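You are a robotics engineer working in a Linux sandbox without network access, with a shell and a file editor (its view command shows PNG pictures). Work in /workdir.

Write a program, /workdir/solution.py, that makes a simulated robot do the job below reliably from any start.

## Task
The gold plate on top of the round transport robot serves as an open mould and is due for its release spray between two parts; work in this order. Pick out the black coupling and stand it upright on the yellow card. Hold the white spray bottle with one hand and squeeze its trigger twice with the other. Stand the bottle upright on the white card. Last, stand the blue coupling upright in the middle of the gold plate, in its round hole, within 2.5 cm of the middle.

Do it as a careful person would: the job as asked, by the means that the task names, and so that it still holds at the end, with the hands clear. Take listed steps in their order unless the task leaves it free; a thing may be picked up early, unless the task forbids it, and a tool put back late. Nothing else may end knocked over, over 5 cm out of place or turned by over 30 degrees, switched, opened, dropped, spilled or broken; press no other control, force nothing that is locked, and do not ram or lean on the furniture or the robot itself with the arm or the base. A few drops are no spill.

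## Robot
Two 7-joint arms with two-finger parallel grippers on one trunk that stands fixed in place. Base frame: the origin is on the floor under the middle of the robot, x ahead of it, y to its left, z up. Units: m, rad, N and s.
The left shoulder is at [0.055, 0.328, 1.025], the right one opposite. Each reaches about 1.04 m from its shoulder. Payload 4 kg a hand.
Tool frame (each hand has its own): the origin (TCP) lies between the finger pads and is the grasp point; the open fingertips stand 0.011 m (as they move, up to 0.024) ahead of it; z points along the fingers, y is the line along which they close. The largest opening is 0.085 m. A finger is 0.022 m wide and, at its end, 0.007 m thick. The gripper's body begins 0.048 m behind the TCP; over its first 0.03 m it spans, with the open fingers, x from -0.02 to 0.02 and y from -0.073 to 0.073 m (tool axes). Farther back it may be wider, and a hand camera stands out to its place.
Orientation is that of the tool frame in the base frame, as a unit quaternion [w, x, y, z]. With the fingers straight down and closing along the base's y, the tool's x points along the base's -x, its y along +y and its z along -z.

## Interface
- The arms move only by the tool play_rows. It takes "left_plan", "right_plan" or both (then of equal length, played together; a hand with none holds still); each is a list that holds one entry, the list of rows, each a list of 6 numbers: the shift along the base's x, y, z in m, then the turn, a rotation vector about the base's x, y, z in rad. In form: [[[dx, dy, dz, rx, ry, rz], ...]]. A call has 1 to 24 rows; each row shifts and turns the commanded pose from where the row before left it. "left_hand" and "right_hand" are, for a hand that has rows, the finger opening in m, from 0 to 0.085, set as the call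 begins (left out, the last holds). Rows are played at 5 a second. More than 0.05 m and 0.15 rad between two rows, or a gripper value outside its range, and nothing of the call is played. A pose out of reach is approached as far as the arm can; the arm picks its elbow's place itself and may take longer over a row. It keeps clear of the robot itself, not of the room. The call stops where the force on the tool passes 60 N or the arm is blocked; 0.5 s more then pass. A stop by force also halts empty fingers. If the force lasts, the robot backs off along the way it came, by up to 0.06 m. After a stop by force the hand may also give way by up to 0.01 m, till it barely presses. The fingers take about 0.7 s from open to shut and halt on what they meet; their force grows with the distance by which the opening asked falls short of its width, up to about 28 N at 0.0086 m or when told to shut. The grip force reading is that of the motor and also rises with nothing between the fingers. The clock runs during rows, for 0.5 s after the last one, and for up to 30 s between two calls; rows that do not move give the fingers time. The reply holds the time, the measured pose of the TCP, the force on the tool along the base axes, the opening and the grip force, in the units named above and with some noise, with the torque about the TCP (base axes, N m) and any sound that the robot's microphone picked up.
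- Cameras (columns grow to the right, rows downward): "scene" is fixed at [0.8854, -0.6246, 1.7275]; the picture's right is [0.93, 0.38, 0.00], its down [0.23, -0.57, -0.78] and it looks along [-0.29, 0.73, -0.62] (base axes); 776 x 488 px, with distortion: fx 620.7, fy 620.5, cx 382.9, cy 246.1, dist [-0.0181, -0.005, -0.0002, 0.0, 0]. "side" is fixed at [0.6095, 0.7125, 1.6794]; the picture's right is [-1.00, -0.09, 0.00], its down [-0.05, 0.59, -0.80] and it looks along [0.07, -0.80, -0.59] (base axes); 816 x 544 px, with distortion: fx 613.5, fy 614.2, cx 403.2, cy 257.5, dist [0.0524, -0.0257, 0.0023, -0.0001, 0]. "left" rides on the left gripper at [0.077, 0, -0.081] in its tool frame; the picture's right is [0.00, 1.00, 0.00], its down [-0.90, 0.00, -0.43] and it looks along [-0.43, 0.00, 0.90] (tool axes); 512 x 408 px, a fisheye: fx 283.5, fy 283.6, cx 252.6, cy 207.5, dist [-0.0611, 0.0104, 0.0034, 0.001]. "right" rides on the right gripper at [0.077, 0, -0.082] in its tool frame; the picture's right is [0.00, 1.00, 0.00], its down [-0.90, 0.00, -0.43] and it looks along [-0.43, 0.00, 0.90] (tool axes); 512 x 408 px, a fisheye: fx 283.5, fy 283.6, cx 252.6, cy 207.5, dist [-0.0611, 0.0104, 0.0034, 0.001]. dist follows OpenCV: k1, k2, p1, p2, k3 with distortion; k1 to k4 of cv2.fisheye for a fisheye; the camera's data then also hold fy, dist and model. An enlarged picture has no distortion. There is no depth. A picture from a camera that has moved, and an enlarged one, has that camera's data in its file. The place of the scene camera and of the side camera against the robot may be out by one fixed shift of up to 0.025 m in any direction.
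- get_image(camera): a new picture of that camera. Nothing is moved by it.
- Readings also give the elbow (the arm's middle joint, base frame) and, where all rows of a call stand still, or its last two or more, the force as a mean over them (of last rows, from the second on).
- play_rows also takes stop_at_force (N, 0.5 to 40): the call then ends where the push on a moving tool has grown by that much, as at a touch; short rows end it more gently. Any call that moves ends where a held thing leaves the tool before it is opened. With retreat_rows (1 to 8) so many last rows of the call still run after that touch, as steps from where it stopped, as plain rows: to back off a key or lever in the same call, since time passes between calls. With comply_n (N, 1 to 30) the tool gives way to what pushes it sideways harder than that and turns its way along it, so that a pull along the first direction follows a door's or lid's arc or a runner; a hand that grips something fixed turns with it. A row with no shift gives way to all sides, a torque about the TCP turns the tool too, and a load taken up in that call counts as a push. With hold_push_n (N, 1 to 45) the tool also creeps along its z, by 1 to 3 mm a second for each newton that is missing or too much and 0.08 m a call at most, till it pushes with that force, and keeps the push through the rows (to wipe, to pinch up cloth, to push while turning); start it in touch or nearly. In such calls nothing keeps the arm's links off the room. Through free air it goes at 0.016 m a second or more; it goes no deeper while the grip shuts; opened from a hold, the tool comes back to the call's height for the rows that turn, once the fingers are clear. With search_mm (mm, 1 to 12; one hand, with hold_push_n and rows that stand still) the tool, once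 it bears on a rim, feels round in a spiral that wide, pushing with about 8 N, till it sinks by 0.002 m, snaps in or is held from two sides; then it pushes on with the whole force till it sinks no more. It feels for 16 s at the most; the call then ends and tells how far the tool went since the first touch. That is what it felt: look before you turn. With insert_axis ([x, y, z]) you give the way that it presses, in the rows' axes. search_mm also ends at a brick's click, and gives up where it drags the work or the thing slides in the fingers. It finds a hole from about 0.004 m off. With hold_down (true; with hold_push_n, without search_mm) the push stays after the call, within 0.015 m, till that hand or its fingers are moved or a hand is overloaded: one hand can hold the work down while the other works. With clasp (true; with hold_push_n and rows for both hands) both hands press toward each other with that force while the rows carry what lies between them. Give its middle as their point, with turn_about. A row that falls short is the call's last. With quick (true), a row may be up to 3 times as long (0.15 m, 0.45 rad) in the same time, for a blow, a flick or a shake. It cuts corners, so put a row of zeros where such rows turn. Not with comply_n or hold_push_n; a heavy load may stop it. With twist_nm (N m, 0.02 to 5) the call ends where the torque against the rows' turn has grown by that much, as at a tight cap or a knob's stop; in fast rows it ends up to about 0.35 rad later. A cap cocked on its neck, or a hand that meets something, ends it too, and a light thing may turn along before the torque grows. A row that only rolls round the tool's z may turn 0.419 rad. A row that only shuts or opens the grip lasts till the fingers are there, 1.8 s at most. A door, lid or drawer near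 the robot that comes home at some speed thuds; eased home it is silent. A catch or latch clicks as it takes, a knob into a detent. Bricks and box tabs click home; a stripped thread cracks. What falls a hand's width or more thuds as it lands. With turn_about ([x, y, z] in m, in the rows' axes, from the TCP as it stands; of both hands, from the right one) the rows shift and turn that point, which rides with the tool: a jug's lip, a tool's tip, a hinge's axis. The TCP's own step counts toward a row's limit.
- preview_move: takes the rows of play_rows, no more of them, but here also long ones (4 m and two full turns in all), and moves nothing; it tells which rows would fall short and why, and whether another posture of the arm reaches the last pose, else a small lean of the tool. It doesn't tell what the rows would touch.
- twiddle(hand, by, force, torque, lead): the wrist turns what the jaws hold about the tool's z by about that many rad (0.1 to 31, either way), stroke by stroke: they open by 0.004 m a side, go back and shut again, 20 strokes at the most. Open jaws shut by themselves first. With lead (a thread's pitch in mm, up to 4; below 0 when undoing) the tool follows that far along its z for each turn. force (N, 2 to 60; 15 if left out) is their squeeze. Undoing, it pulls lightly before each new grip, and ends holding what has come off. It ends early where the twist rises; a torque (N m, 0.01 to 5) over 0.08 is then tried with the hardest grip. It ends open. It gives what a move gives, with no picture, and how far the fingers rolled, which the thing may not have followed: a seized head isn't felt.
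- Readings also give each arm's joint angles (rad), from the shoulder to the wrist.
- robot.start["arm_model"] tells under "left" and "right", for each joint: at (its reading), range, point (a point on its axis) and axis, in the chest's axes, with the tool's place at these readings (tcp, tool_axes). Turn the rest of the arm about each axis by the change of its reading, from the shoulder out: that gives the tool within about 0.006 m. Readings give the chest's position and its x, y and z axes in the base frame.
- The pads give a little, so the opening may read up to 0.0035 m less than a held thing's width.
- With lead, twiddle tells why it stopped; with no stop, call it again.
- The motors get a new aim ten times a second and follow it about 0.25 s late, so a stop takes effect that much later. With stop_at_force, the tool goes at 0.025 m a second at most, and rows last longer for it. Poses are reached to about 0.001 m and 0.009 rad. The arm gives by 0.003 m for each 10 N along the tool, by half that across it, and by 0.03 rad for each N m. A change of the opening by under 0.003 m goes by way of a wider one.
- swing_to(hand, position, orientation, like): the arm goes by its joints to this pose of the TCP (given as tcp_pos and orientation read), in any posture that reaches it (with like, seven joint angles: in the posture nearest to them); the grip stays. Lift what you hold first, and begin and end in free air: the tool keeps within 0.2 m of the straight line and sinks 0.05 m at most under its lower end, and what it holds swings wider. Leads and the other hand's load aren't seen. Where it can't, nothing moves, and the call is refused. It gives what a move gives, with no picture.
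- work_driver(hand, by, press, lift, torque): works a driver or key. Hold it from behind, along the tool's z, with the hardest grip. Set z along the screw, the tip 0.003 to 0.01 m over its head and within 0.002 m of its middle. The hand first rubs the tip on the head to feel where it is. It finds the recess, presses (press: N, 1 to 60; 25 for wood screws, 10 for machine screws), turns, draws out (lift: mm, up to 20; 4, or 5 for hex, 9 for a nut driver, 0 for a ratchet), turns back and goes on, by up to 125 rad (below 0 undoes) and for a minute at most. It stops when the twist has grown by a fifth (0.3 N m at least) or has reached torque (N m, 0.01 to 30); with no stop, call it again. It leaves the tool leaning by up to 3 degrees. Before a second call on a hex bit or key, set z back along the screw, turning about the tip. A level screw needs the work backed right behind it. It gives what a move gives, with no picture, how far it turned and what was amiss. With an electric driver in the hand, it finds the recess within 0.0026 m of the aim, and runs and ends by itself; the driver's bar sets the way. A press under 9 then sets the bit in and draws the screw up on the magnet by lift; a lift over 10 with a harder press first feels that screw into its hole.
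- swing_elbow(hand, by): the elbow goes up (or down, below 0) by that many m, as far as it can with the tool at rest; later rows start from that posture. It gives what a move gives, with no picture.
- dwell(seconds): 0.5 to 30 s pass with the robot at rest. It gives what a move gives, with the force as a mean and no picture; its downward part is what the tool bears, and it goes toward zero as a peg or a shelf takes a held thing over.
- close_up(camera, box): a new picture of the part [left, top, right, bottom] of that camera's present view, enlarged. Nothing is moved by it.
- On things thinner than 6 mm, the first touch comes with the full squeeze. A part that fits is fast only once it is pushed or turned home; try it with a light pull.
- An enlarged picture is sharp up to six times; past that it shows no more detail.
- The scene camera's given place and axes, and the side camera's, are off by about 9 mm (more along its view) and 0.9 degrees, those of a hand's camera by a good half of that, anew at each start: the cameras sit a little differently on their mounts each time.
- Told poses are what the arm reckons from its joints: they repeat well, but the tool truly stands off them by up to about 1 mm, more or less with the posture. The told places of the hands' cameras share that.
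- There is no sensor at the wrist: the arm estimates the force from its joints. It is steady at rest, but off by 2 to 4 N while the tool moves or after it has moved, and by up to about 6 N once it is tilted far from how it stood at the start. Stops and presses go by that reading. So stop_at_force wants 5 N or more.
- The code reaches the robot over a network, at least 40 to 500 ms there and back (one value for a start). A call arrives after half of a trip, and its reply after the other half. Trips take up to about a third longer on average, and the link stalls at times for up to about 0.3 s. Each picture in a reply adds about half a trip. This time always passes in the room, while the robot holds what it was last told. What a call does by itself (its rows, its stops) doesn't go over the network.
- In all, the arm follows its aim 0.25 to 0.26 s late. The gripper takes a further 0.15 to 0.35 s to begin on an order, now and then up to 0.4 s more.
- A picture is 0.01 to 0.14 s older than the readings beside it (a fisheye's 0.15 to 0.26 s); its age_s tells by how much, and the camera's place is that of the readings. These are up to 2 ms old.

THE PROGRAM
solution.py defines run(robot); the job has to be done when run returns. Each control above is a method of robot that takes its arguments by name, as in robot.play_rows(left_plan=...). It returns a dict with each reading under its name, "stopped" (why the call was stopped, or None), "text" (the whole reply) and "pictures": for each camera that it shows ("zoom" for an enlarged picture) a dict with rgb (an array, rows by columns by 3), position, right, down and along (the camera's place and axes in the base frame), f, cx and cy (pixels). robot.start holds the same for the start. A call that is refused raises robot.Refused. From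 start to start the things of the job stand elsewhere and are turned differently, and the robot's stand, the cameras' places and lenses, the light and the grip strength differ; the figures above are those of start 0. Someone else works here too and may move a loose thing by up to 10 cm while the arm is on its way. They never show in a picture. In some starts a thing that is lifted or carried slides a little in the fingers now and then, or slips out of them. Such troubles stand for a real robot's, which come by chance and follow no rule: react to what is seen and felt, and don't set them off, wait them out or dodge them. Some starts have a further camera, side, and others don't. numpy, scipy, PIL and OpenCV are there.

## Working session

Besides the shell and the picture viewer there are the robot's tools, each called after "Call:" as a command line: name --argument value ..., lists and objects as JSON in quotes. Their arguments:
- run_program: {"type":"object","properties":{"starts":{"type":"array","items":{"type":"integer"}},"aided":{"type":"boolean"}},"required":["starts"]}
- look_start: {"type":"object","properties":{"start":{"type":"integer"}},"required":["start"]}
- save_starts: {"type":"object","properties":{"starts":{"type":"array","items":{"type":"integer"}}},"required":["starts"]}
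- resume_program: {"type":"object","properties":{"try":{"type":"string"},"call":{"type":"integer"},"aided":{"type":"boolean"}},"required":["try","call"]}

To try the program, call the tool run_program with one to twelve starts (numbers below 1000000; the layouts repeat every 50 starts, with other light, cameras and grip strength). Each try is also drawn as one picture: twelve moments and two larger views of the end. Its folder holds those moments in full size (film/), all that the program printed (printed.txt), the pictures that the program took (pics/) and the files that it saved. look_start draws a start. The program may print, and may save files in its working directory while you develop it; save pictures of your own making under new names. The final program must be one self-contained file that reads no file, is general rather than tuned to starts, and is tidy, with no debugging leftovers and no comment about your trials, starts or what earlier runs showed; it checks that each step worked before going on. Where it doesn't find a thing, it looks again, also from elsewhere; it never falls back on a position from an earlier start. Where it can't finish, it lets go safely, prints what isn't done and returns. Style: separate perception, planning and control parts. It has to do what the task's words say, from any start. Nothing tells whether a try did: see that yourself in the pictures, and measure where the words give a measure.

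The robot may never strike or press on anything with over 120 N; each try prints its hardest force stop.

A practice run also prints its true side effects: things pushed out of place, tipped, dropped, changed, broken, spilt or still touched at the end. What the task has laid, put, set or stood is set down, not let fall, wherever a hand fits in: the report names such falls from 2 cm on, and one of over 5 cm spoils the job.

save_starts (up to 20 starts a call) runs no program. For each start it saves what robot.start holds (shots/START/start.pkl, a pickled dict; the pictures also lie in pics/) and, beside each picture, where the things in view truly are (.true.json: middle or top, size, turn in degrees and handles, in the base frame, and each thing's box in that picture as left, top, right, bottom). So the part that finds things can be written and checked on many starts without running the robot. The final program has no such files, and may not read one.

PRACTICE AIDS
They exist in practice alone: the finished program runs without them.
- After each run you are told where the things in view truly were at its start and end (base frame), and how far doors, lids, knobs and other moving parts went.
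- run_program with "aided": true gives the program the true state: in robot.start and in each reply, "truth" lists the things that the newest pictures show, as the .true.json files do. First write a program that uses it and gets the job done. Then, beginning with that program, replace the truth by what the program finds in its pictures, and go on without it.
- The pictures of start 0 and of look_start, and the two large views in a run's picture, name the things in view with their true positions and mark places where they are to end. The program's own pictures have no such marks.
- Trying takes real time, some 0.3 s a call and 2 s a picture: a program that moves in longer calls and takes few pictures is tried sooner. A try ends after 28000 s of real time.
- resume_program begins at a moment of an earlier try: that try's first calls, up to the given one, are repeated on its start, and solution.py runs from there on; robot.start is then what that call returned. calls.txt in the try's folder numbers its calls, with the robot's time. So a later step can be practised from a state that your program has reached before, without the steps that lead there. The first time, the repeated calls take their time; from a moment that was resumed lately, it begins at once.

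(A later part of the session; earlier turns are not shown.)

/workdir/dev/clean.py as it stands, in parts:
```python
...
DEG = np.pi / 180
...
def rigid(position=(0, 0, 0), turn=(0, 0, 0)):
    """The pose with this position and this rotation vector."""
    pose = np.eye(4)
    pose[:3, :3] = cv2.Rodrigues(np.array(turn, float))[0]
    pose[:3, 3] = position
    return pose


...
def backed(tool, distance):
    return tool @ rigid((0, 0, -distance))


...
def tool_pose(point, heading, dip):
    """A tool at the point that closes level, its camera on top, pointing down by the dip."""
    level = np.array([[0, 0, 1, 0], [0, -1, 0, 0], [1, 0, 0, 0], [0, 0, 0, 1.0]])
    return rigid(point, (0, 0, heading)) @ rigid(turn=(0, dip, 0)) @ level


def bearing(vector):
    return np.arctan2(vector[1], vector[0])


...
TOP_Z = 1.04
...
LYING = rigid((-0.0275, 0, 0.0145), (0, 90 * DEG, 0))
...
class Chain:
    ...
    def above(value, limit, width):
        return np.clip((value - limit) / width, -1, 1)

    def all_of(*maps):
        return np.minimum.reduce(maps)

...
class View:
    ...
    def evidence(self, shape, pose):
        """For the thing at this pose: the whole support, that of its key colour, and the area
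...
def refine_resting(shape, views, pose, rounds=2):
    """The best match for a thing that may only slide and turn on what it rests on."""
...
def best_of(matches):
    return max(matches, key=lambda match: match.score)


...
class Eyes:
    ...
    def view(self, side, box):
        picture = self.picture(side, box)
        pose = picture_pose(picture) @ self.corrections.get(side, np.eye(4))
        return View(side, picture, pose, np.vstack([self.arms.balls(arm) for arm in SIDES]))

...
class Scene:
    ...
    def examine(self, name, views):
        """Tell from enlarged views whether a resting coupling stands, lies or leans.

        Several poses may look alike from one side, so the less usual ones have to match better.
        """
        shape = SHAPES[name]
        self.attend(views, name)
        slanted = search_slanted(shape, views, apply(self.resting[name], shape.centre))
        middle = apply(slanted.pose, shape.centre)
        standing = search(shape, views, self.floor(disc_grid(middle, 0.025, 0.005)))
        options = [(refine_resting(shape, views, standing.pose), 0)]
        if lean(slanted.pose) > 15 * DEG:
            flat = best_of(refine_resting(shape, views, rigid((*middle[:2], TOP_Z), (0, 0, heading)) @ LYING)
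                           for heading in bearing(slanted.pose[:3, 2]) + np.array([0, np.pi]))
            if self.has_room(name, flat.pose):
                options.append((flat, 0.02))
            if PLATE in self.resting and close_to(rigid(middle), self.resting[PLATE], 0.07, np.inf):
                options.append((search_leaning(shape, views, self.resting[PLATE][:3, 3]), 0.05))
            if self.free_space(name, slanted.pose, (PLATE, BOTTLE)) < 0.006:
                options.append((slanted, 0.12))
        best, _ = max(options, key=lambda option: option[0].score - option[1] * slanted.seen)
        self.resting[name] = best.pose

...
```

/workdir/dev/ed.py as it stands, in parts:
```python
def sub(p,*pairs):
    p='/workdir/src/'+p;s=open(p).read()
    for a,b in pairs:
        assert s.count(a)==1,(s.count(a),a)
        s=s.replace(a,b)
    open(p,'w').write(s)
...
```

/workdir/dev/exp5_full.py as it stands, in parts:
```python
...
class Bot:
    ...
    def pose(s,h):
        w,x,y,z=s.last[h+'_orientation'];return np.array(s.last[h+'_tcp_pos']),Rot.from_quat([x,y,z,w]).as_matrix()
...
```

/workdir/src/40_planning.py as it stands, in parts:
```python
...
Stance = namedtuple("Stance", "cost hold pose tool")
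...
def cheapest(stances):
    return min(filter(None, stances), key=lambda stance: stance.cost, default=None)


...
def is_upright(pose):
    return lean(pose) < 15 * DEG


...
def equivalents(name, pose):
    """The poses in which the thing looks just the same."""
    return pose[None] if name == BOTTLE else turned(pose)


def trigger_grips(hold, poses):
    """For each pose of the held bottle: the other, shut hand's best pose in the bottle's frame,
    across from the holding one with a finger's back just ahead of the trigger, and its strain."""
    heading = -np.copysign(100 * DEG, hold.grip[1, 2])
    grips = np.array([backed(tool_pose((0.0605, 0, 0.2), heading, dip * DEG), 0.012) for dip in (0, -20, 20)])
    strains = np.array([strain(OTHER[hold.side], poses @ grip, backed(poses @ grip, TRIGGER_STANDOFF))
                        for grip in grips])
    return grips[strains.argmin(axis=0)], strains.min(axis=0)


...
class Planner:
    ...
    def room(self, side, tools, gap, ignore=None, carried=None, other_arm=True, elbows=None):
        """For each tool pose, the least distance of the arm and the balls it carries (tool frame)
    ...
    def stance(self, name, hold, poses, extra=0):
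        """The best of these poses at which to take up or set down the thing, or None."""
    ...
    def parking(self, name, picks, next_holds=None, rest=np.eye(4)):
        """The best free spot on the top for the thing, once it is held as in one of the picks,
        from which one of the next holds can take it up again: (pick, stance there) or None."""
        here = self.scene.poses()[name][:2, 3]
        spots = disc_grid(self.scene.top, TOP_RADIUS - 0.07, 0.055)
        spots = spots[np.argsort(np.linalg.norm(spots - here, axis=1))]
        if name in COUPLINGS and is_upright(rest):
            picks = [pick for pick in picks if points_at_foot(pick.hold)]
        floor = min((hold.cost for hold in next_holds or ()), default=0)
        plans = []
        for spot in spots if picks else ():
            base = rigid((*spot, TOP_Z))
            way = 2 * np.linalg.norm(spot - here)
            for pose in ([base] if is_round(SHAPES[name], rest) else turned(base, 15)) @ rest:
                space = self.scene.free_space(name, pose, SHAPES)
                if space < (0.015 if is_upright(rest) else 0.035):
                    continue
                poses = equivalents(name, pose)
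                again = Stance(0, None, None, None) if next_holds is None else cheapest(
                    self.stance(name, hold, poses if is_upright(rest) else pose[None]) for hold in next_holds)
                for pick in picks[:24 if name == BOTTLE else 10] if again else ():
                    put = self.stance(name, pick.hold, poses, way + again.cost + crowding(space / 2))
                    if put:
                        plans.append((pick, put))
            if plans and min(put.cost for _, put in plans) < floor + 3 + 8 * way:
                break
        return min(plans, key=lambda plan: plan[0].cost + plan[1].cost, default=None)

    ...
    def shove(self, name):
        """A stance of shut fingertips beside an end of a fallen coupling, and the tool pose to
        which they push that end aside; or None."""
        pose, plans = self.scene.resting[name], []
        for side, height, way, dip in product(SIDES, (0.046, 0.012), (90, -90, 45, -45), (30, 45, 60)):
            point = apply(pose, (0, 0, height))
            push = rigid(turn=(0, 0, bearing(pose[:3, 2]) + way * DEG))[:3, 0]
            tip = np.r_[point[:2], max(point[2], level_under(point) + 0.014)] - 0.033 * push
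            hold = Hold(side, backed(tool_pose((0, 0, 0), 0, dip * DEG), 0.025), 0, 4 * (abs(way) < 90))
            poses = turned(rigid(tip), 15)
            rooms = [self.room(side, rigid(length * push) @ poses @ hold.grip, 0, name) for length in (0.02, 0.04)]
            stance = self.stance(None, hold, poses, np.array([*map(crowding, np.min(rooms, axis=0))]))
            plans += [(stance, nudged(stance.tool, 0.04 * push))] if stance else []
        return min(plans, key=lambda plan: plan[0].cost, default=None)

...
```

Call:
run_program --starts '[31,32,33,34,35,36,37,39]'

```text
start 31: the program ran to its end; ended at 367 s after 192 calls; force stops 0; side effects: none; picture: runs/032_start31/film.png
truly, at the start (base frame, m): black coupling middle [0.645, 0.057, 1.075], turned -45.0 degrees; index card middle [0.445, 0.134, 1.041], turned 45.0 degrees; spray bottle middle [0.7, -0.233, 1.175], turned -64.0 degrees; spray bottle trigger middle [0.684, -0.2, 1.265], turned to -0.0 degrees (shut 0.0, open 20.0); index card middle [0.487, -0.121, 1.041], turned -45.0 degrees; blue coupling middle [0.596, 0.26, 1.067], turned 67.0 degrees; large tool plate middle [0.641, 0.065, 1.07], turned -65.0 degrees
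truly, at the end (base frame, m): black coupling middle [0.446, 0.137, 1.07], turned -50.0 degrees; index card middle [0.445, 0.134, 1.041], turned 45.0 degrees; spray bottle middle [0.489, -0.122, 1.177], turned 144.0 degrees; spray bottle trigger middle [0.519, -0.143, 1.267], turned to -0.0 degrees (shut 0.0, open 20.0); index card middle [0.487, -0.121, 1.041], turned -45.0 degrees; blue coupling middle [0.646, 0.057, 1.075], turned 91.0 degrees; large tool plate middle [0.641, 0.065, 1.07], turned -65.0 degrees
truly, parts that move: spray bottle trigger turns from 0 (shut) to 20 (open) degrees: -0 at the start, -0 to 18.3 on the way, -0 at the end; transport robot stop button slides from 0 (shut) to 8 (open) mm: 0 at the start, 0 to 0 on the way, 0 at the end
undone [] regrasps 0 clicks 2 pics 70 cpu61

start 32: the program ran to its end; ended at 234 s after 140 calls; force stops 0; side effects: none; picture: runs/032_start32/film.png
truly, at the start (base frame, m): black coupling middle [0.666, 0.178, 1.075], turned 0.0 degrees; index card middle [0.47, 0.091, 1.041], turned 90.0 degrees; spray bottle middle [0.907, -0.147, 1.175], turned -168.0 degrees; spray bottle trigger middle [0.943, -0.14, 1.265], turned to -0.0 degrees (shut 0.0, open 20.0); index card middle [0.472, -0.068, 1.041], turned -47.0 degrees; blue coupling middle [0.49, 0.251, 1.067], turned 0.0 degrees; large tool plate middle [0.657, 0.181, 1.07], turned -20.0 degrees; load booking button middle [0.437, 0.326, 0.835], slid to -0.0 (shut 0.0, open 0.004); transport robot power switch middle [0.488, 0.377, 0.835], turned to 90.0 degrees (shut 0.0, open 90.0)
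truly, at the end (base frame, m): black coupling middle [0.473, 0.09, 1.07], turned 20.0 degrees; index card middle [0.47, 0.091, 1.041], turned 90.0 degrees; spray bottle middle [0.478, -0.082, 1.177], turned -149.0 degrees; spray bottle trigger middle [0.509, -0.063, 1.267], turned to -0.0 degrees (shut 0.0, open 20.0); index card middle [0.472, -0.068, 1.041], turned -47.0 degrees; blue coupling middle [0.664, 0.175, 1.075], turned -51.0 degrees; large tool plate middle [0.657, 0.181, 1.07], turned -20.0 degrees
truly, parts that move: spray bottle trigger turns from 0 (shut) to 20 (open) degrees: -0 at the start, -0 to 19.1 on the way, -0 at the end; load booking button slides from 0 (shut) to 4 (open) mm: -0 at the start, -0 to -0 on the way, -0 at the end; transport robot power switch turns from 0 (shut) to 90 (open) degrees: 90 at the start, 90 to 90 on the way, 90 at the end; transport robot stop button slides from 0 (shut) to 8 (open) mm: 0 at the start, 0 to 0 on the way, 0 at the end
undone [] regrasps 0 clicks 2 pics 55 cpu48

start 33: the program ran to its end; ended at 263 s after 148 calls; force stops 0; side effects: none; picture: runs/032_start33/film.png
truly, at the start (base frame, m): black coupling middle [0.642, 0.054, 1.075], turned -45.0 degrees; index card middle [0.442, 0.131, 1.041], turned 45.0 degrees; spray bottle middle [0.721, -0.183, 1.175], turned 101.0 degrees; spray bottle trigger middle [0.728, -0.219, 1.265], turned to -0.0 degrees (shut 0.0, open 20.0); index card middle [0.484, -0.124, 1.041], turned -45.0 degrees; blue coupling middle [0.704, 0.319, 1.067], turned -173.0 degrees; large tool plate middle [0.638, 0.062, 1.07], turned -65.0 degrees
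truly, at the end (base frame, m): black coupling middle [0.444, 0.134, 1.07], turned -50.0 degrees; index card middle [0.442, 0.131, 1.041], turned 45.0 degrees; spray bottle middle [0.481, -0.128, 1.177], turned -167.0 degrees; spray bottle trigger middle [0.517, -0.12, 1.267], turned to -0.0 degrees (shut 0.0, open 20.0); index card middle [0.484, -0.124, 1.041], turned -45.0 degrees; blue coupling middle [0.644, 0.053, 1.075], turned -146.0 degrees; large tool plate middle [0.638, 0.062, 1.07], turned -65.0 degrees
truly, parts that move: spray bottle trigger turns from 0 (shut) to 20 (open) degrees: -0 at the start, -0 to 19.4 on the way, -0 at the end; transport robot stop button slides from 0 (shut) to 8 (open) mm: 0 at the start, 0 to 0 on the way, 0 at the end
undone [] regrasps 0 clicks 2 pics 55 cpu49

start 34: the program ran to its end; ended at 248 s after 161 calls; force stops 0; side effects: none; picture: runs/032_start34/film.png
truly, at the start (base frame, m): black coupling middle [0.771, 0.002, 1.075], turned -45.0 degrees; index card middle [0.47, 0.054, 1.041], turned -149.0 degrees; spray bottle middle [0.731, -0.242, 1.175], turned 162.0 degrees; spray bottle trigger middle [0.766, -0.253, 1.265], turned to -0.0 degrees (shut 0.0, open 20.0); index card middle [0.509, -0.065, 1.041], turned 31.0 degrees; blue coupling middle [0.697, 0.264, 1.067], turned -162.0 degrees; large tool plate middle [0.767, 0.011, 1.07], turned -65.0 degrees
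truly, at the end (base frame, m): black coupling middle [0.47, 0.053, 1.07], turned -43.0 degrees; index card middle [0.47, 0.054, 1.041], turned -149.0 degrees; spray bottle middle [0.513, -0.069, 1.177], turned -151.0 degrees; spray bottle trigger middle [0.545, -0.051, 1.267], turned to -0.0 degrees (shut 0.0, open 20.0); index card middle [0.509, -0.065, 1.041], turned 31.0 degrees; blue coupling middle [0.771, 0.002, 1.075], turned -166.0 degrees; large tool plate middle [0.767, 0.011, 1.07], turned -65.0 degrees
truly, parts that move: spray bottle trigger turns from 0 (shut) to 20 (open) degrees: -0 at the start, -0 to 20 on the way, -0 at the end; transport robot stop button slides from 0 (shut) to 8 (open) mm: 0 at the start, 0 to 0 on the way, 0 at the end; transport robot power switch turns from 0 (shut) to 90 (open) degrees: 90 at the start, 90 to 90 on the way, 90 at the end
undone [] regrasps 0 clicks 2 pics 63 cpu39

start 35: the program ran to its end; ended at 266 s after 151 calls; force stops 0; side effects: none; picture: runs/032_start35/film.png
truly, at the start (base frame, m): black coupling middle [0.763, 0.011, 1.075], turned -45.0 degrees; index card middle [0.565, 0.131, 1.041], turned -133.0 degrees; spray bottle middle [0.673, -0.248, 1.175], turned 139.0 degrees; spray bottle trigger middle [0.701, -0.272, 1.265], turned to -0.0 degrees (shut 0.0, open 20.0); index card middle [0.501, -0.105, 1.041], turned 158.0 degrees; blue coupling middle [0.693, 0.225, 1.067], turned -114.0 degrees; large tool plate middle [0.759, 0.019, 1.07], turned -65.0 degrees; load booking button middle [0.681, 0.417, 0.835], slid to -0.0 (shut 0.0, open 0.004)
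truly, at the end (base frame, m): black coupling middle [0.566, 0.131, 1.07], turned -49.0 degrees; index card middle [0.565, 0.131, 1.041], turned -133.0 degrees; spray bottle middle [0.5, -0.104, 1.177], turned 151.0 degrees; spray bottle trigger middle [0.532, -0.122, 1.267], turned to -0.0 degrees (shut 0.0, open 20.0); index card middle [0.501, -0.105, 1.041], turned 157.0 degrees; blue coupling middle [0.763, 0.011, 1.075], turned -80.0 degrees; large tool plate middle [0.759, 0.019, 1.07], turned -65.0 degrees
truly, parts that move: spray bottle trigger turns from 0 (shut) to 20 (open) degrees: -0 at the start, -0 to 19.8 on the way, -0 at the end; load booking button slides from 0 (shut) to 4 (open) mm: -0 at the start, -0 to -0 on the way, -0 at the end; transport robot stop button slides from 0 (shut) to 8 (open) mm: 0 at the start, 0 to 0 on the way, 0 at the end; transport robot power switch turns from 0 (shut) to 90 (open) degrees: 90 at the start, 90 to 90 on the way, 90 at the end
undone [] regrasps 0 clicks 2 pics 59 cpu44

start 36: the program ran to its end; ended at 342 s after 187 calls; force stops 0; side effects: none; picture: runs/032_start36/film.png
truly, at the start (base frame, m): black coupling middle [0.709, 0.064, 1.075], turned -45.0 degrees; index card middle [0.518, 0.208, 1.041], turned 162.0 degrees; spray bottle middle [0.714, -0.186, 1.175], turned 40.0 degrees; spray bottle trigger middle [0.686, -0.21, 1.265], turned to -0.0 degrees (shut 0.0, open 20.0); index card middle [0.513, -0.063, 1.041], turned -71.0 degrees; blue coupling middle [0.677, 0.317, 1.067], turned -136.0 degrees; large tool plate middle [0.705, 0.073, 1.07], turned -65.0 degrees
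truly, at the end (base frame, m): black coupling middle [0.518, 0.21, 1.07], turned -52.0 degrees; index card middle [0.518, 0.208, 1.041], turned 163.0 degrees; spray bottle middle [0.515, -0.067, 1.177], turned -134.0 degrees; spray bottle trigger middle [0.541, -0.041, 1.267], turned to -0.0 degrees (shut 0.0, open 20.0); index card middle [0.513, -0.063, 1.041], turned -71.0 degrees; blue coupling middle [0.71, 0.065, 1.075], turned -120.0 degrees; large tool plate middle [0.705, 0.073, 1.07], turned -65.0 degrees
truly, parts that move: spray bottle trigger turns from 0 (shut) to 20 (open) degrees: -0 at the start, -0 to 17.4 on the way, -0 at the end; transport robot stop button slides from 0 (shut) to 8 (open) mm: 0 at the start, 0 to 0 on the way, 0 at the end
undone [] regrasps 0 clicks 2 pics 72 cpu57

start 37: the program ran to its end; ended at 249 s after 155 calls; force stops 0; side effects: none; picture: runs/032_start37/film.png
truly, at the start (base frame, m): black coupling middle [0.662, 0.074, 1.075], turned -45.0 degrees; index card middle [0.462, 0.151, 1.041], turned 45.0 degrees; spray bottle middle [0.695, -0.184, 1.175], turned -157.0 degrees; spray bottle trigger middle [0.728, -0.169, 1.265], turned to -0.0 degrees (shut 0.0, open 20.0); index card middle [0.475, -0.025, 1.041], turned -17.0 degrees; blue coupling middle [0.699, 0.322, 1.067], turned -163.0 degrees; large tool plate middle [0.658, 0.082, 1.07], turned -65.0 degrees
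truly, at the end (base frame, m): black coupling middle [0.462, 0.15, 1.07], turned -50.0 degrees; index card middle [0.462, 0.151, 1.041], turned 45.0 degrees; spray bottle middle [0.473, -0.024, 1.177], turned -159.0 degrees; spray bottle trigger middle [0.507, -0.011, 1.267], turned to -0.0 degrees (shut 0.0, open 20.0); index card middle [0.475, -0.025, 1.041], turned -17.0 degrees; blue coupling middle [0.66, 0.072, 1.075], turned -148.0 degrees; large tool plate middle [0.658, 0.082, 1.07], turned -65.0 degrees
truly, parts that move: spray bottle trigger turns from 0 (shut) to 20 (open) degrees: -0 at the start, -0 to 20 on the way, -0 at the end; transport robot stop button slides from 0 (shut) to 8 (open) mm: 0 at the start, 0 to 0 on the way, 0 at the end
undone [] regrasps 0 clicks 2 pics 61 cpu49

start 39: the program ran to its end; ended at 286 s after 149 calls; force stops 0; side effects: none; picture: runs/032_start39/film.png
truly, at the start (base frame, m): black coupling middle [0.764, 0.105, 1.075], turned -45.0 degrees; index card middle [0.434, 0.044, 1.041], turned 132.0 degrees; spray bottle middle [0.801, -0.175, 1.175], turned -179.0 degrees; spray bottle trigger middle [0.837, -0.174, 1.265], turned to -0.0 degrees (shut 0.0, open 20.0); index card middle [0.622, -0.11, 1.041], turned 137.0 degrees; blue coupling middle [0.641, 0.241, 1.067], turned 108.0 degrees; large tool plate middle [0.76, 0.113, 1.07], turned -65.0 degrees
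truly, at the end (base frame, m): black coupling middle [0.435, 0.044, 1.07], turned -63.0 degrees; index card middle [0.434, 0.044, 1.041], turned 132.0 degrees; spray bottle middle [0.626, -0.114, 1.177], turned 135.0 degrees; spray bottle trigger middle [0.652, -0.14, 1.267], turned to -0.0 degrees (shut 0.0, open 20.0); index card middle [0.622, -0.11, 1.041], turned 137.0 degrees; blue coupling middle [0.763, 0.105, 1.075], turned 143.0 degrees; large tool plate middle [0.76, 0.113, 1.07], turned -65.0 degrees
truly, parts that move: spray bottle trigger turns from 0 (shut) to 20 (open) degrees: -0 at the start, -0 to 20 on the way, -0 at the end; transport robot power switch turns from 0 (shut) to 90 (open) degrees: 90 at the start, 90 to 90 on the way, 90 at the end; transport robot stop button slides from 0 (shut) to 8 (open) mm: 0 at the start, 0 to 0 on the way, 0 at the end
undone [] regrasps 0 clicks 2 pics 57 cpu46
```

View /workdir/runs/032_start32/film.png

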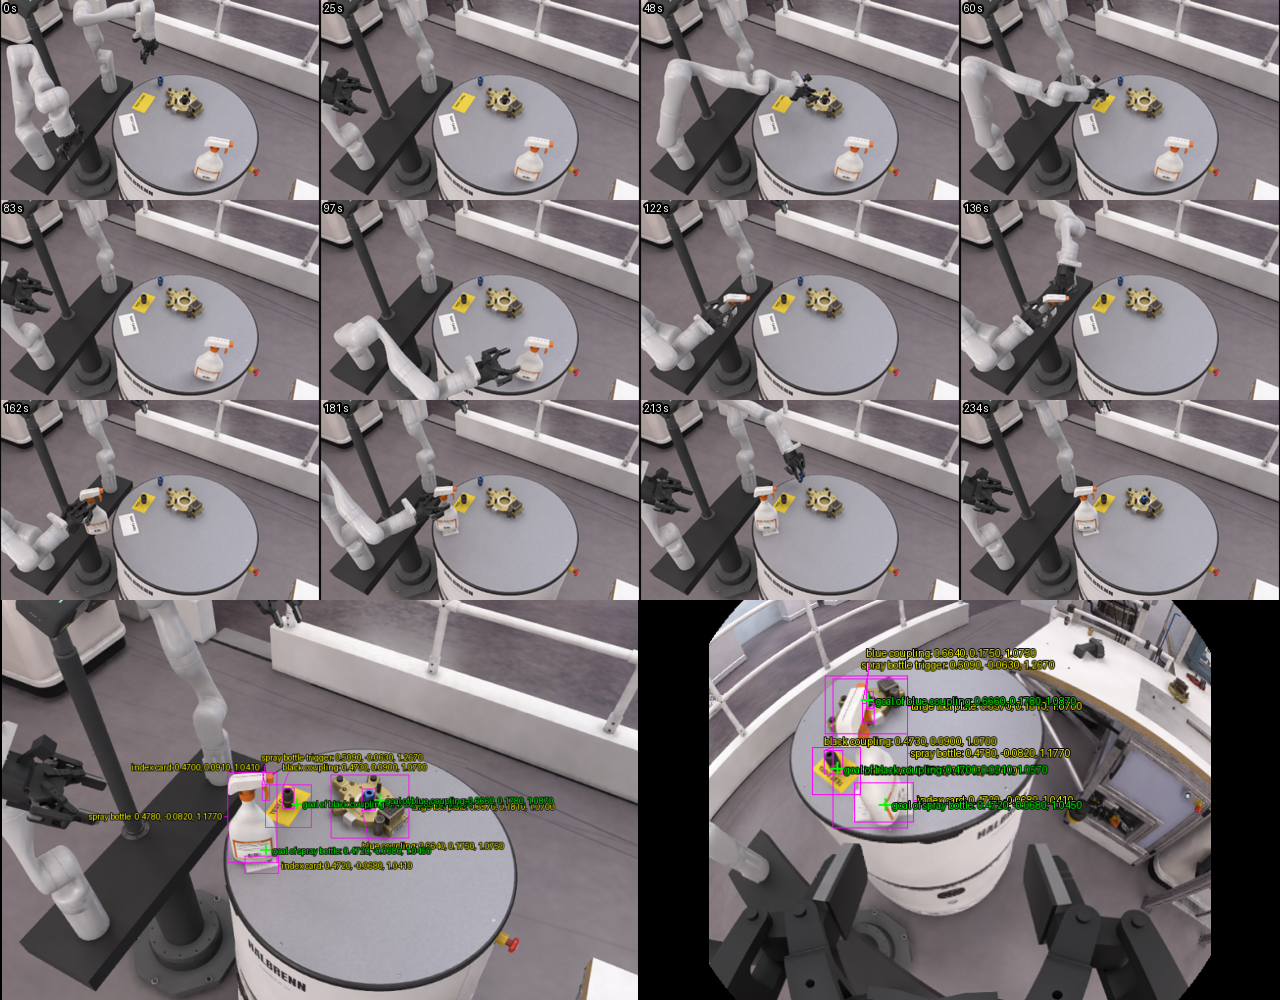

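```bash
cd /workdir && grep -H "SETBACK" runs/032_*/log.txt | cut -c1-170; grep -H "trigger" runs/032_start3[16]/log.txt | cut -c1-140; grep -H " pick " runs/032_start3[16]/log.txt | cut -c1-220
```

```text
runs/032_start31/log.txt:[ 219.1] trigger 2 pics[35, 36] clicks0  F2.6
runs/032_start31/log.txt:[ 227.9] trigger 15 pics[37, 38] clicks1  F8.7
runs/032_start31/log.txt:[ 231.3] trigger 19 pics[39, 40] clicks1  F10.4
runs/032_start31/log.txt:[ 234.4] trigger 21 pics[41, 42] clicks1  F10.3
runs/032_start31/log.txt:[ 238.9] trigger 3 pics[43, 44] clicks1  F1.7
runs/032_start31/log.txt:[ 244.5] trigger 18 pics[45, 46] clicks2  F10.0
runs/032_start31/log.txt:[ 248.0] trigger 22 pics[47, 48] clicks2  F10.0
runs/032_start31/log.txt:[ 252.7] trigger 2 pics[49, 50] clicks2  F1.7
runs/032_start36/log.txt:[ 215.7] trigger 1 pics[35, 36] clicks0  F-0.7
runs/032_start36/log.txt:[ 224.8] trigger 14 pics[37, 38] clicks1  F7.1
runs/032_start36/log.txt:[ 228.4] trigger 19 pics[39, 40] clicks1  F8.1
runs/032_start36/log.txt:[ 231.7] trigger 19 pics[41, 42] clicks1  F10.4
runs/032_start36/log.txt:[ 236.5] trigger 1 pics[43, 44] clicks1  F-0.6
runs/032_start36/log.txt:[ 242.1] trigger 14 pics[45, 46] clicks2  F8.2
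runs/032_start36/log.txt:[ 245.5] trigger 19 pics[47, 48] clicks2  F9.5
runs/032_start36/log.txt:[ 248.8] trigger 19 pics[49, 50] clicks2  F11.3
runs/032_start36/log.txt:[ 253.7] trigger 0 pics[51, 52] clicks2  F0.2
runs/032_start31/log.txt:[  21.2] pick black coupling left [0.647 0.055 1.099] h0 dip50 x0.6 grip[ 0.  0. 51.] c3.9 | park - 0.9s
runs/032_start31/log.txt:[  37.8] pick black coupling left [0.647 0.057 1.099] h10 dip50 x0.6 grip[ 0.  0. 51.] c3.7 | park - 1.8s
runs/032_start31/log.txt:[  75.5] pick spray bottle right [ 0.703 -0.248  1.233] h80 dip-0 x1.0 grip[-11.   8. 193.] c2.6 | park right [ 0.718 -0.2    1.233] h-23 dip-0 x1.0 grip[-11.   8. 193.] c4.5 0.5s
runs/032_start31/log.txt:[ 104.4] pick spray bottle right [ 0.697 -0.247  1.233] h77 dip-0 x1.0 grip[-11.   8. 193.] c1.3 | park right [ 0.718 -0.2    1.233] h-23 dip-0 x1.0 grip[-11.   8. 193.] c4.3 0.4s
runs/032_start31/log.txt:[ 164.5] pick spray bottle right [ 0.716 -0.21   1.233] h54 dip-0 x1.0 grip[-11.  -8. 193.] c0.6 | park - 0.3s
runs/032_start31/log.txt:[ 183.6] pick spray bottle right [ 0.715 -0.21   1.233] h57 dip-0 x1.0 grip[-11.  -8. 193.] c0.3 | park - 0.3s
runs/032_start31/log.txt:[ 315.4] pick blue coupling left [0.598 0.26  1.091] h-20 dip50 x0.6 grip[ 0.  0. 51.] c1.5 | park - 1.8s
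runs/032_start31/log.txt:[ 325.7] pick blue coupling left [0.597 0.259 1.091] h-20 dip50 x0.6 grip[ 0.  0. 51.] c1.3 | park - 1.7s
runs/032_start36/log.txt:[  26.6] pick black coupling left [0.71  0.064 1.099] h0 dip50 x0.6 grip[ 0.  0. 51.] c3.9 | park - 0.8s
runs/032_start36/log.txt:[  43.7] pick black coupling left [0.71  0.065 1.099] h10 dip50 x0.6 grip[ 0.  0. 51.] c4.0 | park - 1.2s
runs/032_start36/log.txt:[  79.5] pick spray bottle right [ 0.716 -0.179  1.229] h-53 dip-0 x1.0 grip[ -0.  -6. 189.] c3.0 | park right [ 0.689 -0.189  1.229] h45 dip-0 x1.0 grip[ -0.  -6. 189.] c5.6 0.5s
runs/032_start36/log.txt:[ 101.2] pick spray bottle right [ 0.714 -0.182  1.229] h-53 dip-0 x1.0 grip[ -0.  -6. 189.] c2.5 | park right [ 0.688 -0.188  1.229] h30 dip-0 x1.0 grip[ -0.  -6. 189.] c5.7 0.3s
runs/032_start36/log.txt:[ 149.4] pick spray bottle right [ 0.679 -0.181  1.233] h-24 dip-0 x1.0 grip[-11.  -8. 193.] c0.7 | park - 0.3s
runs/032_start36/log.txt:[ 167.4] pick spray bottle right [ 0.679 -0.186  1.233] h-21 dip-0 x1.0 grip[-11.  -8. 193.] c0.3 | park - 0.2s
runs/032_start36/log.txt:[ 291.5] pick blue coupling left [0.679 0.32  1.091] h-20 dip50 x0.6 grip[ 0.  0. 51.] c1.5 | park - 1.3s
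runs/032_start36/log.txt:[ 301.5] pick blue coupling left [0.677 0.317 1.091] h-20 dip50 x0.6 grip[ 0.  0. 51.] c1.3 | park - 1.2s
```

```bash
cd /workdir && cat src/30_perception.py; python3 -m pyflakes dev/clean.py 2>&1 | head; awk 'length>108{print FILENAME": "FNR": "length}' src/*.py
```

```text
# ======================================================================================
# Perception: models are matched to the colours in enlarged pictures of the hand cameras
# ======================================================================================

Match = namedtuple("Match", "pose score agreement seen")


def picture_pose(picture):
    """The camera's pose as a picture tells it: x right, y down, z along the view."""
    pose = rigid(picture["position"])
    axes = np.column_stack([picture["right"], picture["down"], picture["along"]])
    pose[:3, :3] = Rotation.from_matrix(axes).as_matrix()
    return pose


def pinhole(picture, points):
    """The pixels of points that are given in the camera's frame."""
    depth = np.maximum(points[..., 2:], 0.01)
    return points[..., :2] / depth * picture["f"] + (picture["cx"], picture["cy"])


def sample(image, pixels):
    return map_coordinates(image, [pixels[..., 1], pixels[..., 0]], order=1, mode="nearest")


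def log_grey(picture, blur):
    return cv2.GaussianBlur(np.log(picture["rgb"].mean(axis=2) + 12), (0, 0), blur)


def fit_mount(picture, told):
    """The camera's true pose in the tool frame, from a picture of the open gripper, or None."""
    points, along, light = gripper_edges()

    def pixels(where, error):
        return pinhole(picture, apply(invert(nudged(told, error[:3], error[3:])), where))

    grey, error = log_grey(picture, 1.5), np.zeros(6)
    for span, count in ((0.021, 29), (0.0015, 7)):
        shifts = error[:3] + np.array(list(product(np.linspace(-span, span, count), repeat=3)))
        lighter, darker = (sample(grey, pixels(points + side * light - shifts[:, None], np.zeros(6)))
                           for side in (0.0012, -0.0012))
        error[:3] = shifts[np.tanh((lighter - darker) / 0.4).mean(axis=1).argmax()]

    grey = np.exp(log_grey(picture, 0.8))
    for span in (4, 3, 2):
        at = pixels(points, error)
        normal = (pixels(points + 1e-4 * along, error) - at) @ np.array([[0, 1], [-1, 0]])
        normal /= np.linalg.norm(normal, axis=1, keepdims=True)
        normal *= np.sign(((pixels(points + 1e-4 * light, error) - at) * normal).sum(1))[:, None]
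        steps = np.arange(-span, span + 0.01, 0.2)
        rise = np.stack([sample(grey, at + (step + 0.6) * normal)
                         - sample(grey, at + (step - 0.6) * normal) for step in steps], axis=1)
        edge = steps[rise.argmax(axis=1)]
        sharp = (rise.max(axis=1) > 0.05 * sample(grey, at)) & (np.abs(edge) < span - 0.1)
        found = at + edge[:, None] * normal

        def misfit(trial):
            off = ((pixels(points, trial) - found) * normal).sum(axis=1) * sharp
            return np.r_[off / 0.4, trial[:3] / 0.005, trial[3:] / 0.006]

        result = least_squares(misfit, error, loss="soft_l1", x_scale=0.01)
        error = result.x
    if (sharp & (np.abs(result.fun[:-6]) < 2)).mean() < 0.6:
        return None
    return nudged(told, error[:3], error[3:])


def shading(places, levels, bare):
    """The top's smooth brightness at these places, fitted to the levels of the bare ones."""
    x, y = (places - places[bare].mean(axis=0)).T / TOP_RADIUS
    terms, fit = np.c_[np.ones_like(x), x, y, x * x, x * y, y * y], np.zeros(6)
    for _ in range(5):
        near = bare & (np.abs(levels - 1 - terms @ fit) < 0.1)
        stiffness = 1 + 0.003 * near.sum() * np.array([0, 1, 1, 1, 1, 1])
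        fit = np.linalg.solve(terms[near].T @ terms[near] + np.diag(stiffness),
                              terms[near].T @ (levels[near] - 1))
    return np.clip(1 + terms @ fit, 0.85, 1.35)


def colour_maps(rgb, grey, light):
    """For each of COLOURS, how well each pixel suits it, from -1 to 1.

    Grey is the top's colour, and light its brightness at each pixel as a share of that.
    """
    def above(value, limit, width):
        return np.clip((value - limit) / width, -1, 1)

    def all_of(*maps):
        return np.minimum.reduce(maps)

    red, green, blue = cv2.split(cv2.GaussianBlur((rgb / grey).astype(np.float32), (0, 0), 0.7))
    value = np.maximum.reduce([red, green, blue]) + 0.02
    redness, yellowness = (red - green) / value, (green - blue) / value
    warmth = redness + yellowness
    orange = all_of(above(redness, 0.28, 0.1), above(yellowness, 0.06, 0.08), above(value, 0.25, 0.1))
    yellow = all_of(above(yellowness, 0.38, 0.1), above(-redness, -0.3, 0.1), above(value, 0.85, 0.2))
    gold = all_of(above(yellowness, 0.14, 0.06), above(-redness, -0.3, 0.08), -yellow)
    white = all_of(above((red + green + blue) / (3 * light), 1.15, 0.1), above(-np.abs(warmth), -0.22, 0.08))
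    dark = above(-value, -0.64, 0.12)
    bluish = above(-warmth, 0.22, 0.1)
    maps = {"any": 0 * value, "orange": orange, "label": 0.25 * orange + 0.05,
            "plastic": -0.3 * np.maximum(orange, 0) + 0.02 * white,
            "yellow": yellow, "white": white, "gold": gold, "steel": -gold,
            "blue": np.maximum(bluish, np.minimum(dark, 0) - 0.1), "dark": all_of(dark, -bluish),
            "black": all_of(dark, above(-np.abs(warmth) * value, -0.085, 0.04))}
    return np.stack([maps[name] for name in COLOURS])


class View:
    """One enlarged picture, with its camera's true pose and the arms as they stood."""

    def __init__(self, side, picture, pose, arms):
        self.side, self.picture, self.pose, self.arms = side, picture, pose, arms
        self.to_camera = invert(pose)
        self.size = np.array(picture["rgb"].shape[1::-1])
        self.colours = self.maps = self.open = None

    def pixels(self, points):
        return pinhole(self.picture, apply(self.to_camera, points))

    def inside(self, pixels):
        return ((pixels >= 0) & (pixels <= self.size - 1)).all(axis=-1)

    def distance(self, points):
        return np.linalg.norm(points - self.pose[:3, 3], axis=-1)

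    def balance(self, top_centre, earlier):
        """Judge colours against the bare top; its colour is returned, for later pictures."""
        rgb, data = self.picture["rgb"], self.picture
        rows, columns = np.mgrid[0:self.size[1]:4, 0:self.size[0]:4].reshape(2, -1)
        rays = np.c_[columns - data["cx"], rows - data["cy"], np.full(rows.size, data["f"])]
        rays = rays @ self.pose[:3, :3].T
        ground = self.pose[:3, 3] + rays * (TOP_Z - self.pose[2, 3]) / np.minimum(rays[:, 2:], -1)
        on_top = np.linalg.norm(ground[:, :2] - top_centre, axis=1) < TOP_RADIUS - 0.01
        shades = rgb[rows, columns].astype(float)
        grey = np.median(shades[on_top], axis=0) if earlier is None else earlier
        ratios, light = shades / grey, np.ones(len(shades))
        level = ratios.mean(axis=1)
        bare = on_top & (np.ptp(ratios, axis=1) < 0.1 * level) & (level > 0.65) & (level < 1.45)
        if bare.sum() > 400:
            typical = np.percentile(level[bare], 40)
            grey = np.median(shades[bare & (np.abs(level - typical) < 0.12)], axis=0)
            light = shading(ground[:, :2], (shades / grey).mean(axis=1), bare)
        light, backdrop = (cv2.resize(values.reshape(rgb[::4, ::4, 0].shape).astype(np.float32), self.size)
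                           for values in (light, on_top))
        self.colours = colour_maps(rgb, grey, light)
        self.colours[[COLOURS.index(name) for name in ("black", "dark", "white")]] *= backdrop
        return grey

    def cover(self, bodies):
        """A mask of the pixels that these convex bodies cover."""
        mask = np.zeros(self.size[::-1], np.uint8)
        for points in bodies:
            if apply(self.to_camera, points)[:, 2].min() > 0.02:
                cv2.fillConvexPoly(mask, cv2.convexHull(self.pixels(points).astype(np.int32)), 1)
        return cv2.dilate(mask, np.ones((5, 5), np.uint8))

    def prepare(self, bodies, gold, point=None):
        """Leave out of matching what these bodies cover, and the arms (nearer than the point).

        Black takes on the tint of what is round it, so any dark shade passes for it, except
        in front of the gold bodies, whose shadows are just as dark.
        """
        hidden = self.cover(bodies)
        nearer_than = np.inf if point is None else self.distance(point)
        local = apply(self.to_camera, self.arms[:, :3])
        for centre, radius, pixel in zip(local, self.arms[:, 3], pinhole(self.picture, local)):
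            if centre[2] > 1.6 * radius + 0.015 and np.linalg.norm(centre) < nearer_than:
                size = self.picture["f"] * (radius + 0.002) * np.linalg.norm(centre) / centre[2] ** 2
                cv2.circle(hidden, (int(pixel[0]), int(pixel[1])), int(size), 1, -1)
        self.open = 1 - hidden
        self.maps = self.colours * self.open
        np.copyto(self.maps[COLOURS.index("black")], self.maps[COLOURS.index("dark")],
                  where=self.cover(gold) == 0)

    def paint(self, shape, pose):
        """The thing's colour numbers as this view would show them, and where in the picture."""
        to_camera = self.to_camera @ pose
        eye = invert(to_camera)[:3, 3]
        pixels = pinhole(self.picture, apply(to_camera, shape.points))
        low = np.clip(pixels.min(axis=0), 0, self.size - 1).astype(int)
        high = np.clip(pixels.max(axis=0) + 2, low + 1, self.size).astype(int)
        canvas = np.zeros((high - low)[::-1], np.uint8)
        for part in shape.far_to_near(eye):
            facing = [decal for decal in part.decals if (eye - decal.points[0]) @ decal.normal > 0]
            for piece in [part] + facing:
                outline = (pinhole(self.picture, apply(to_camera, piece.points)) - low) * 16
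                cv2.fillConvexPoly(canvas, cv2.convexHull(outline.astype(np.int32)), piece.colour,
                                   shift=4)
        return canvas, np.s_[low[1]:high[1], low[0]:high[0]]

    def evidence(self, shape, pose):
        """For the thing at this pose: the whole support, that of its key colour, and the area
        of that colour in open view. All are areas at the thing, weighted by nearness."""
        canvas, window = self.paint(shape, pose)
        suits = np.take_along_axis(self.maps[(slice(None), *window)], canvas[None], axis=0)[0]
        key = canvas == shape.key
        distance = self.distance(apply(pose, shape.centre))
        weight = (distance / self.picture["f"]) ** 2 * min(0.3 / distance, 1.5)
        return weight * np.array([suits.sum(), suits[key].sum(), self.open[window][key].sum()])


def judge(shape, pose, views):
    score, key, area = sum(view.evidence(shape, pose) for view in views)
    return Match(pose, score, key / max(area, 1e-9), area)


def refine(shape, views, place, steps, rounds=2, stiffness=0):
    """The best match near place(0); place turns parameters, of the sizes in steps, into a pose.

    The stiffness is the share of the support that a step away from place(0) has to gain.
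    """
    def cost(x):
        match = judge(shape, place(x * steps), views)
        return stiffness * match.seen * (x @ x) - match.score

    steps, best = np.array(steps), np.zeros(len(steps))
    for scale in 0.4 ** np.arange(rounds):
        simplex = best + scale * np.vstack([np.zeros(len(steps)), np.eye(len(steps))])
        best = minimize(cost, best, method="Nelder-Mead",
                        options={"initial_simplex": simplex, "xatol": 0.08 * scale,
                                 "fatol": np.inf, "maxfev": 35 * len(steps)}).x
    return judge(shape, place(best * steps), views)


def is_round(shape, pose):
    """Whether turning the thing about the vertical changes nothing."""
    return shape.period == 0 and abs(pose[2, 2]) > 0.99


def refine_resting(shape, views, pose, rounds=2):
    """The best match for a thing that may only slide and turn on what it rests on."""
    if is_round(shape, pose):
        return refine(shape, views, lambda x: nudged(pose, (*x, 0)), (0.005, 0.005), rounds)
    pivot = rigid(apply(pose, shape.centre))
    return refine(shape, views, lambda x: pivot @ rigid((x[0], x[1], 0), (0, 0, x[2]))
                  @ invert(pivot) @ pose, (0.007, 0.007, 0.15), rounds)


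def best_of(matches):
    return max(matches, key=lambda match: match.score)


def search(shape, views, places, rest=np.eye(4)):
    """The best match for a thing that rests in this way at any of these places, turned any way."""
    count = 1 if is_round(shape, rest) else round((shape.period or 2 * np.pi) / (15 * DEG))
    turns = [rigid(turn=(0, 0, 15 * DEG * k)) @ rest for k in range(count)]
    support = np.zeros((count, len(places)))
    for view in views:
        blur = 0.003 * view.picture["f"] / view.distance(places.mean(axis=0))
        suits = cv2.GaussianBlur(view.maps[shape.key], (0, 0), blur)
        for k, turn in enumerate(turns):
            pixels = view.pixels(places[:, None] + apply(turn, shape.probes))
            support[k] += (sample(suits, pixels) * view.inside(pixels)).mean(axis=1)
    matches = []
    for _ in range(40):
        k, index = np.unravel_index(support.argmax(), support.shape)
        matches.append(judge(shape, nudged(turns[k], places[index]), views))
        near = np.linalg.norm(places - places[index], axis=1) < 0.2 * shape.radius
        support[np.ix_(np.arange(k - 1, k + 2) % count, near)] = -np.inf
    matches.sort(key=lambda match: -match.score)
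    return best_of(refine_resting(shape, views, match.pose, rounds=1) for match in matches[:4])


def search_slanted(shape, views, middle):
    """The best match for a round thing at any slant, with its middle near this point."""
    def refine_free(pose, rounds):
        pivot = pose @ rigid(shape.centre)
        return refine(shape, views, lambda x: nudged(pivot, x[:3]) @ rigid(turn=(*x[3:], 0))
                      @ rigid(-shape.centre), (0.005, 0.005, 0.005, 0.25, 0.25), rounds)

    matches = [judge(shape, rigid(middle, (0, 0, yaw * DEG)) @ rigid(turn=(0, slant * DEG, 0))
                     @ rigid(-shape.centre), views)
               for slant, yaw in product((25, 55, 85), range(0, 360, 30))]
    matches.sort(key=lambda match: -match.score)
    pose = best_of(refine_free(match.pose, 1) for match in matches[:4]).pose
    reverse = pose @ rigid(2 * shape.centre, (np.pi, 0, 0))
    return best_of(refine_free(start, 2) for start in (pose, reverse))


def search_leaning(shape, views, hole):
    """The best match for a coupling that leans in the plate's hole at this point."""
    def refine_from(heading, slant):
        return refine(shape, views, lambda x: rigid(hole + (x[0], x[1], 0))
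                      @ leaning(heading + x[2], np.clip(slant + x[3], 30 * DEG, 63 * DEG)),
                      (0.002, 0.002, 0.25, 0.15), stiffness=0.01)

    starts = sorted(product(np.arange(0, 360, 15) * DEG, np.array([40, 50, 61]) * DEG),
                    key=lambda start: -judge(shape, rigid(hole) @ leaning(*start), views).score)
    return best_of(refine_from(*start) for start in starts[:2])


def refine_held(shape, views, tool, in_hand):
    """The best match for a thing between the pads, which may have slid and turned there."""
    if shape.period == 0:
        return refine(shape, views, lambda x: rigid((0, 0, -abs(x[3]))) @ tool
                      @ rigid((x[0], 0, x[1]), (0, x[2], 0)) @ in_hand,
                      (0.002, 0.002, 0.13, 0.006), stiffness=0.015)
    return refine(shape, views, lambda x: tool @ rigid((x[0], 0, x[1]), x[2:]) @ in_hand,
                  (0.003, 0.003, 0.06, 0.05, 0.05), stiffness=0.003)


def trigger_angle(views, bottle):
    """How far the trigger of the bottle at this pose is pulled."""
    return max(np.arange(-4, 26) * DEG,
               key=lambda angle: judge(TRIGGER, bottle @ pulled(angle), views).score)


def find_top(views):
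    """The middle of the round top, from the step from its grey to its black rim, or None."""
    rim = oval(1, 0, count=72)
    greys = [log_grey(view.picture, 1.0) for view in views]
    centre = np.array([0.7, 0.0])
    for radius, step in ((0.3, 0.005), (0.008, 0.002)):
        places = disc_grid(centre, radius, step)
        places = np.c_[places, np.full(len(places), TOP_Z)][:, None]
        contrast = 0
        for view, grey in zip(views, greys):
            inner, outer = (sample(grey, view.pixels(places + rim * (TOP_RADIUS + side)))
                            for side in (-0.006, 0.003))
            contrast = contrast + np.tanh((inner - outer) / 0.3).mean(axis=1) / len(views)
        centre = places[contrast.argmax(), 0, :2]
    return centre if contrast.max() > 0.3 else None
python3.13: No module named pyflakes
src/30_perception.py: 98: 109
src/35_scene.py: 200: 109
src/40_planning.py: 117: 110
src/40_planning.py: 266: 110
src/40_planning.py: 300: 115
```

```bash
cd /workdir && cat > dev/e3.py <<'EOF'
from ed import *
sub('30_perception.py',
("""    white = all_of(above((red + green + blue) / (3 * light), 1.15, 0.1), above(-np.abs(warmth), -0.22, 0.08))
""","""    white = all_of(above((red + green + blue) / (3 * light), 1.15, 0.1),
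                   above(-np.abs(warmth), -0.22, 0.08))
"""),
("""    score, key, area = sum(view.evidence(shape, pose) for view in views)
""","""    \"\"\"How well the views bear out the thing at this pose; agreement runs from -1 to 1.\"\"\"
    score, key, area = sum((view.evidence(shape, pose) for view in views), np.zeros(3))
"""))
sub('35_scene.py',
("""            flat = best_of(refine_resting(shape, views, rigid((*middle[:2], TOP_Z), (0, 0, heading)) @ LYING)
                           for heading in bearing(slanted.pose[:3, 2]) + np.array([0, np.pi]))
""","""            spot = rigid((*middle[:2], TOP_Z), (0, 0, bearing(slanted.pose[:3, 2])))
            flat = best_of(refine_resting(shape, views, spot @ rigid(turn=(0, 0, flip)) @ LYING)
                           for flip in (0, np.pi))
"""))
sub('40_planning.py',
("""    grips = np.array([backed(tool_pose((0.0605, 0, 0.2), heading, dip * DEG), 0.012) for dip in (0, -20, 20)])
""","""    grips = np.array([backed(tool_pose((0.0605, 0, 0.2), heading, dip * DEG), 0.012)
                      for dip in (0, -20, 20)])
"""),
("""                poses = equivalents(name, pose)
                again = Stance(0, None, None, None) if next_holds is None else cheapest(
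                    self.stance(name, hold, poses if is_upright(rest) else pose[None]) for hold in next_holds)
""","""                poses = equivalents(name, pose)
                found_as = poses if is_upright(rest) else pose[None]
                again = Stance(0, None, None, None) if next_holds is None else cheapest(
                    self.stance(name, hold, found_as) for hold in next_holds)
"""),
("""            rooms = [self.room(side, rigid(length * push) @ poses @ hold.grip, 0, name) for length in (0.02, 0.04)]
""","""            rooms = [self.room(side, rigid(length * push) @ poses @ hold.grip, 0, name)
                     for length in (0.02, 0.04)]
"""))
EOF
PYTHONPATH=dev python3 dev/e3.py && python3 dev/build.py spy && cat > dev/unused.py <<'EOF'
import ast,re,collections
s=open('/workdir/dev/clean.py').read();t=ast.parse(s)
defs=[];uses=collections.Counter()
for n in ast.walk(t):
    if isinstance(n,(ast.FunctionDef,ast.ClassDef)): defs.append(n.name)
    elif isinstance(n,ast.Name):
        if isinstance(n.ctx,ast.Load): uses[n.id]+=1
        else: defs.append(n.id)
    elif isinstance(n,ast.Attribute):
        if isinstance(n.ctx,ast.Load): uses[n.attr]+=1
        else: defs.append(n.attr)
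    elif isinstance(n,(ast.Import,ast.ImportFrom)): defs+= [a.asname or a.name for a in n.names]
print(sorted({d for d in defs if not uses[d]}))
for f in ast.walk(t):
    if isinstance(f,ast.FunctionDef):
        loads={n.id for n in ast.walk(f) if isinstance(n,ast.Name) and isinstance(n.ctx,ast.Load)}
        st={n.id for n in ast.walk(f) if isinstance(n,ast.Name) and isinstance(n.ctx,ast.Store)}|{a.arg for a in f.args.args}
        u=st-loads-{'_','self'}
        if u: print(f.name,u)
EOF
python3 dev/unused.py
```

```text
2122 lines
['_', '__doc__', '__init__', 'run']
```

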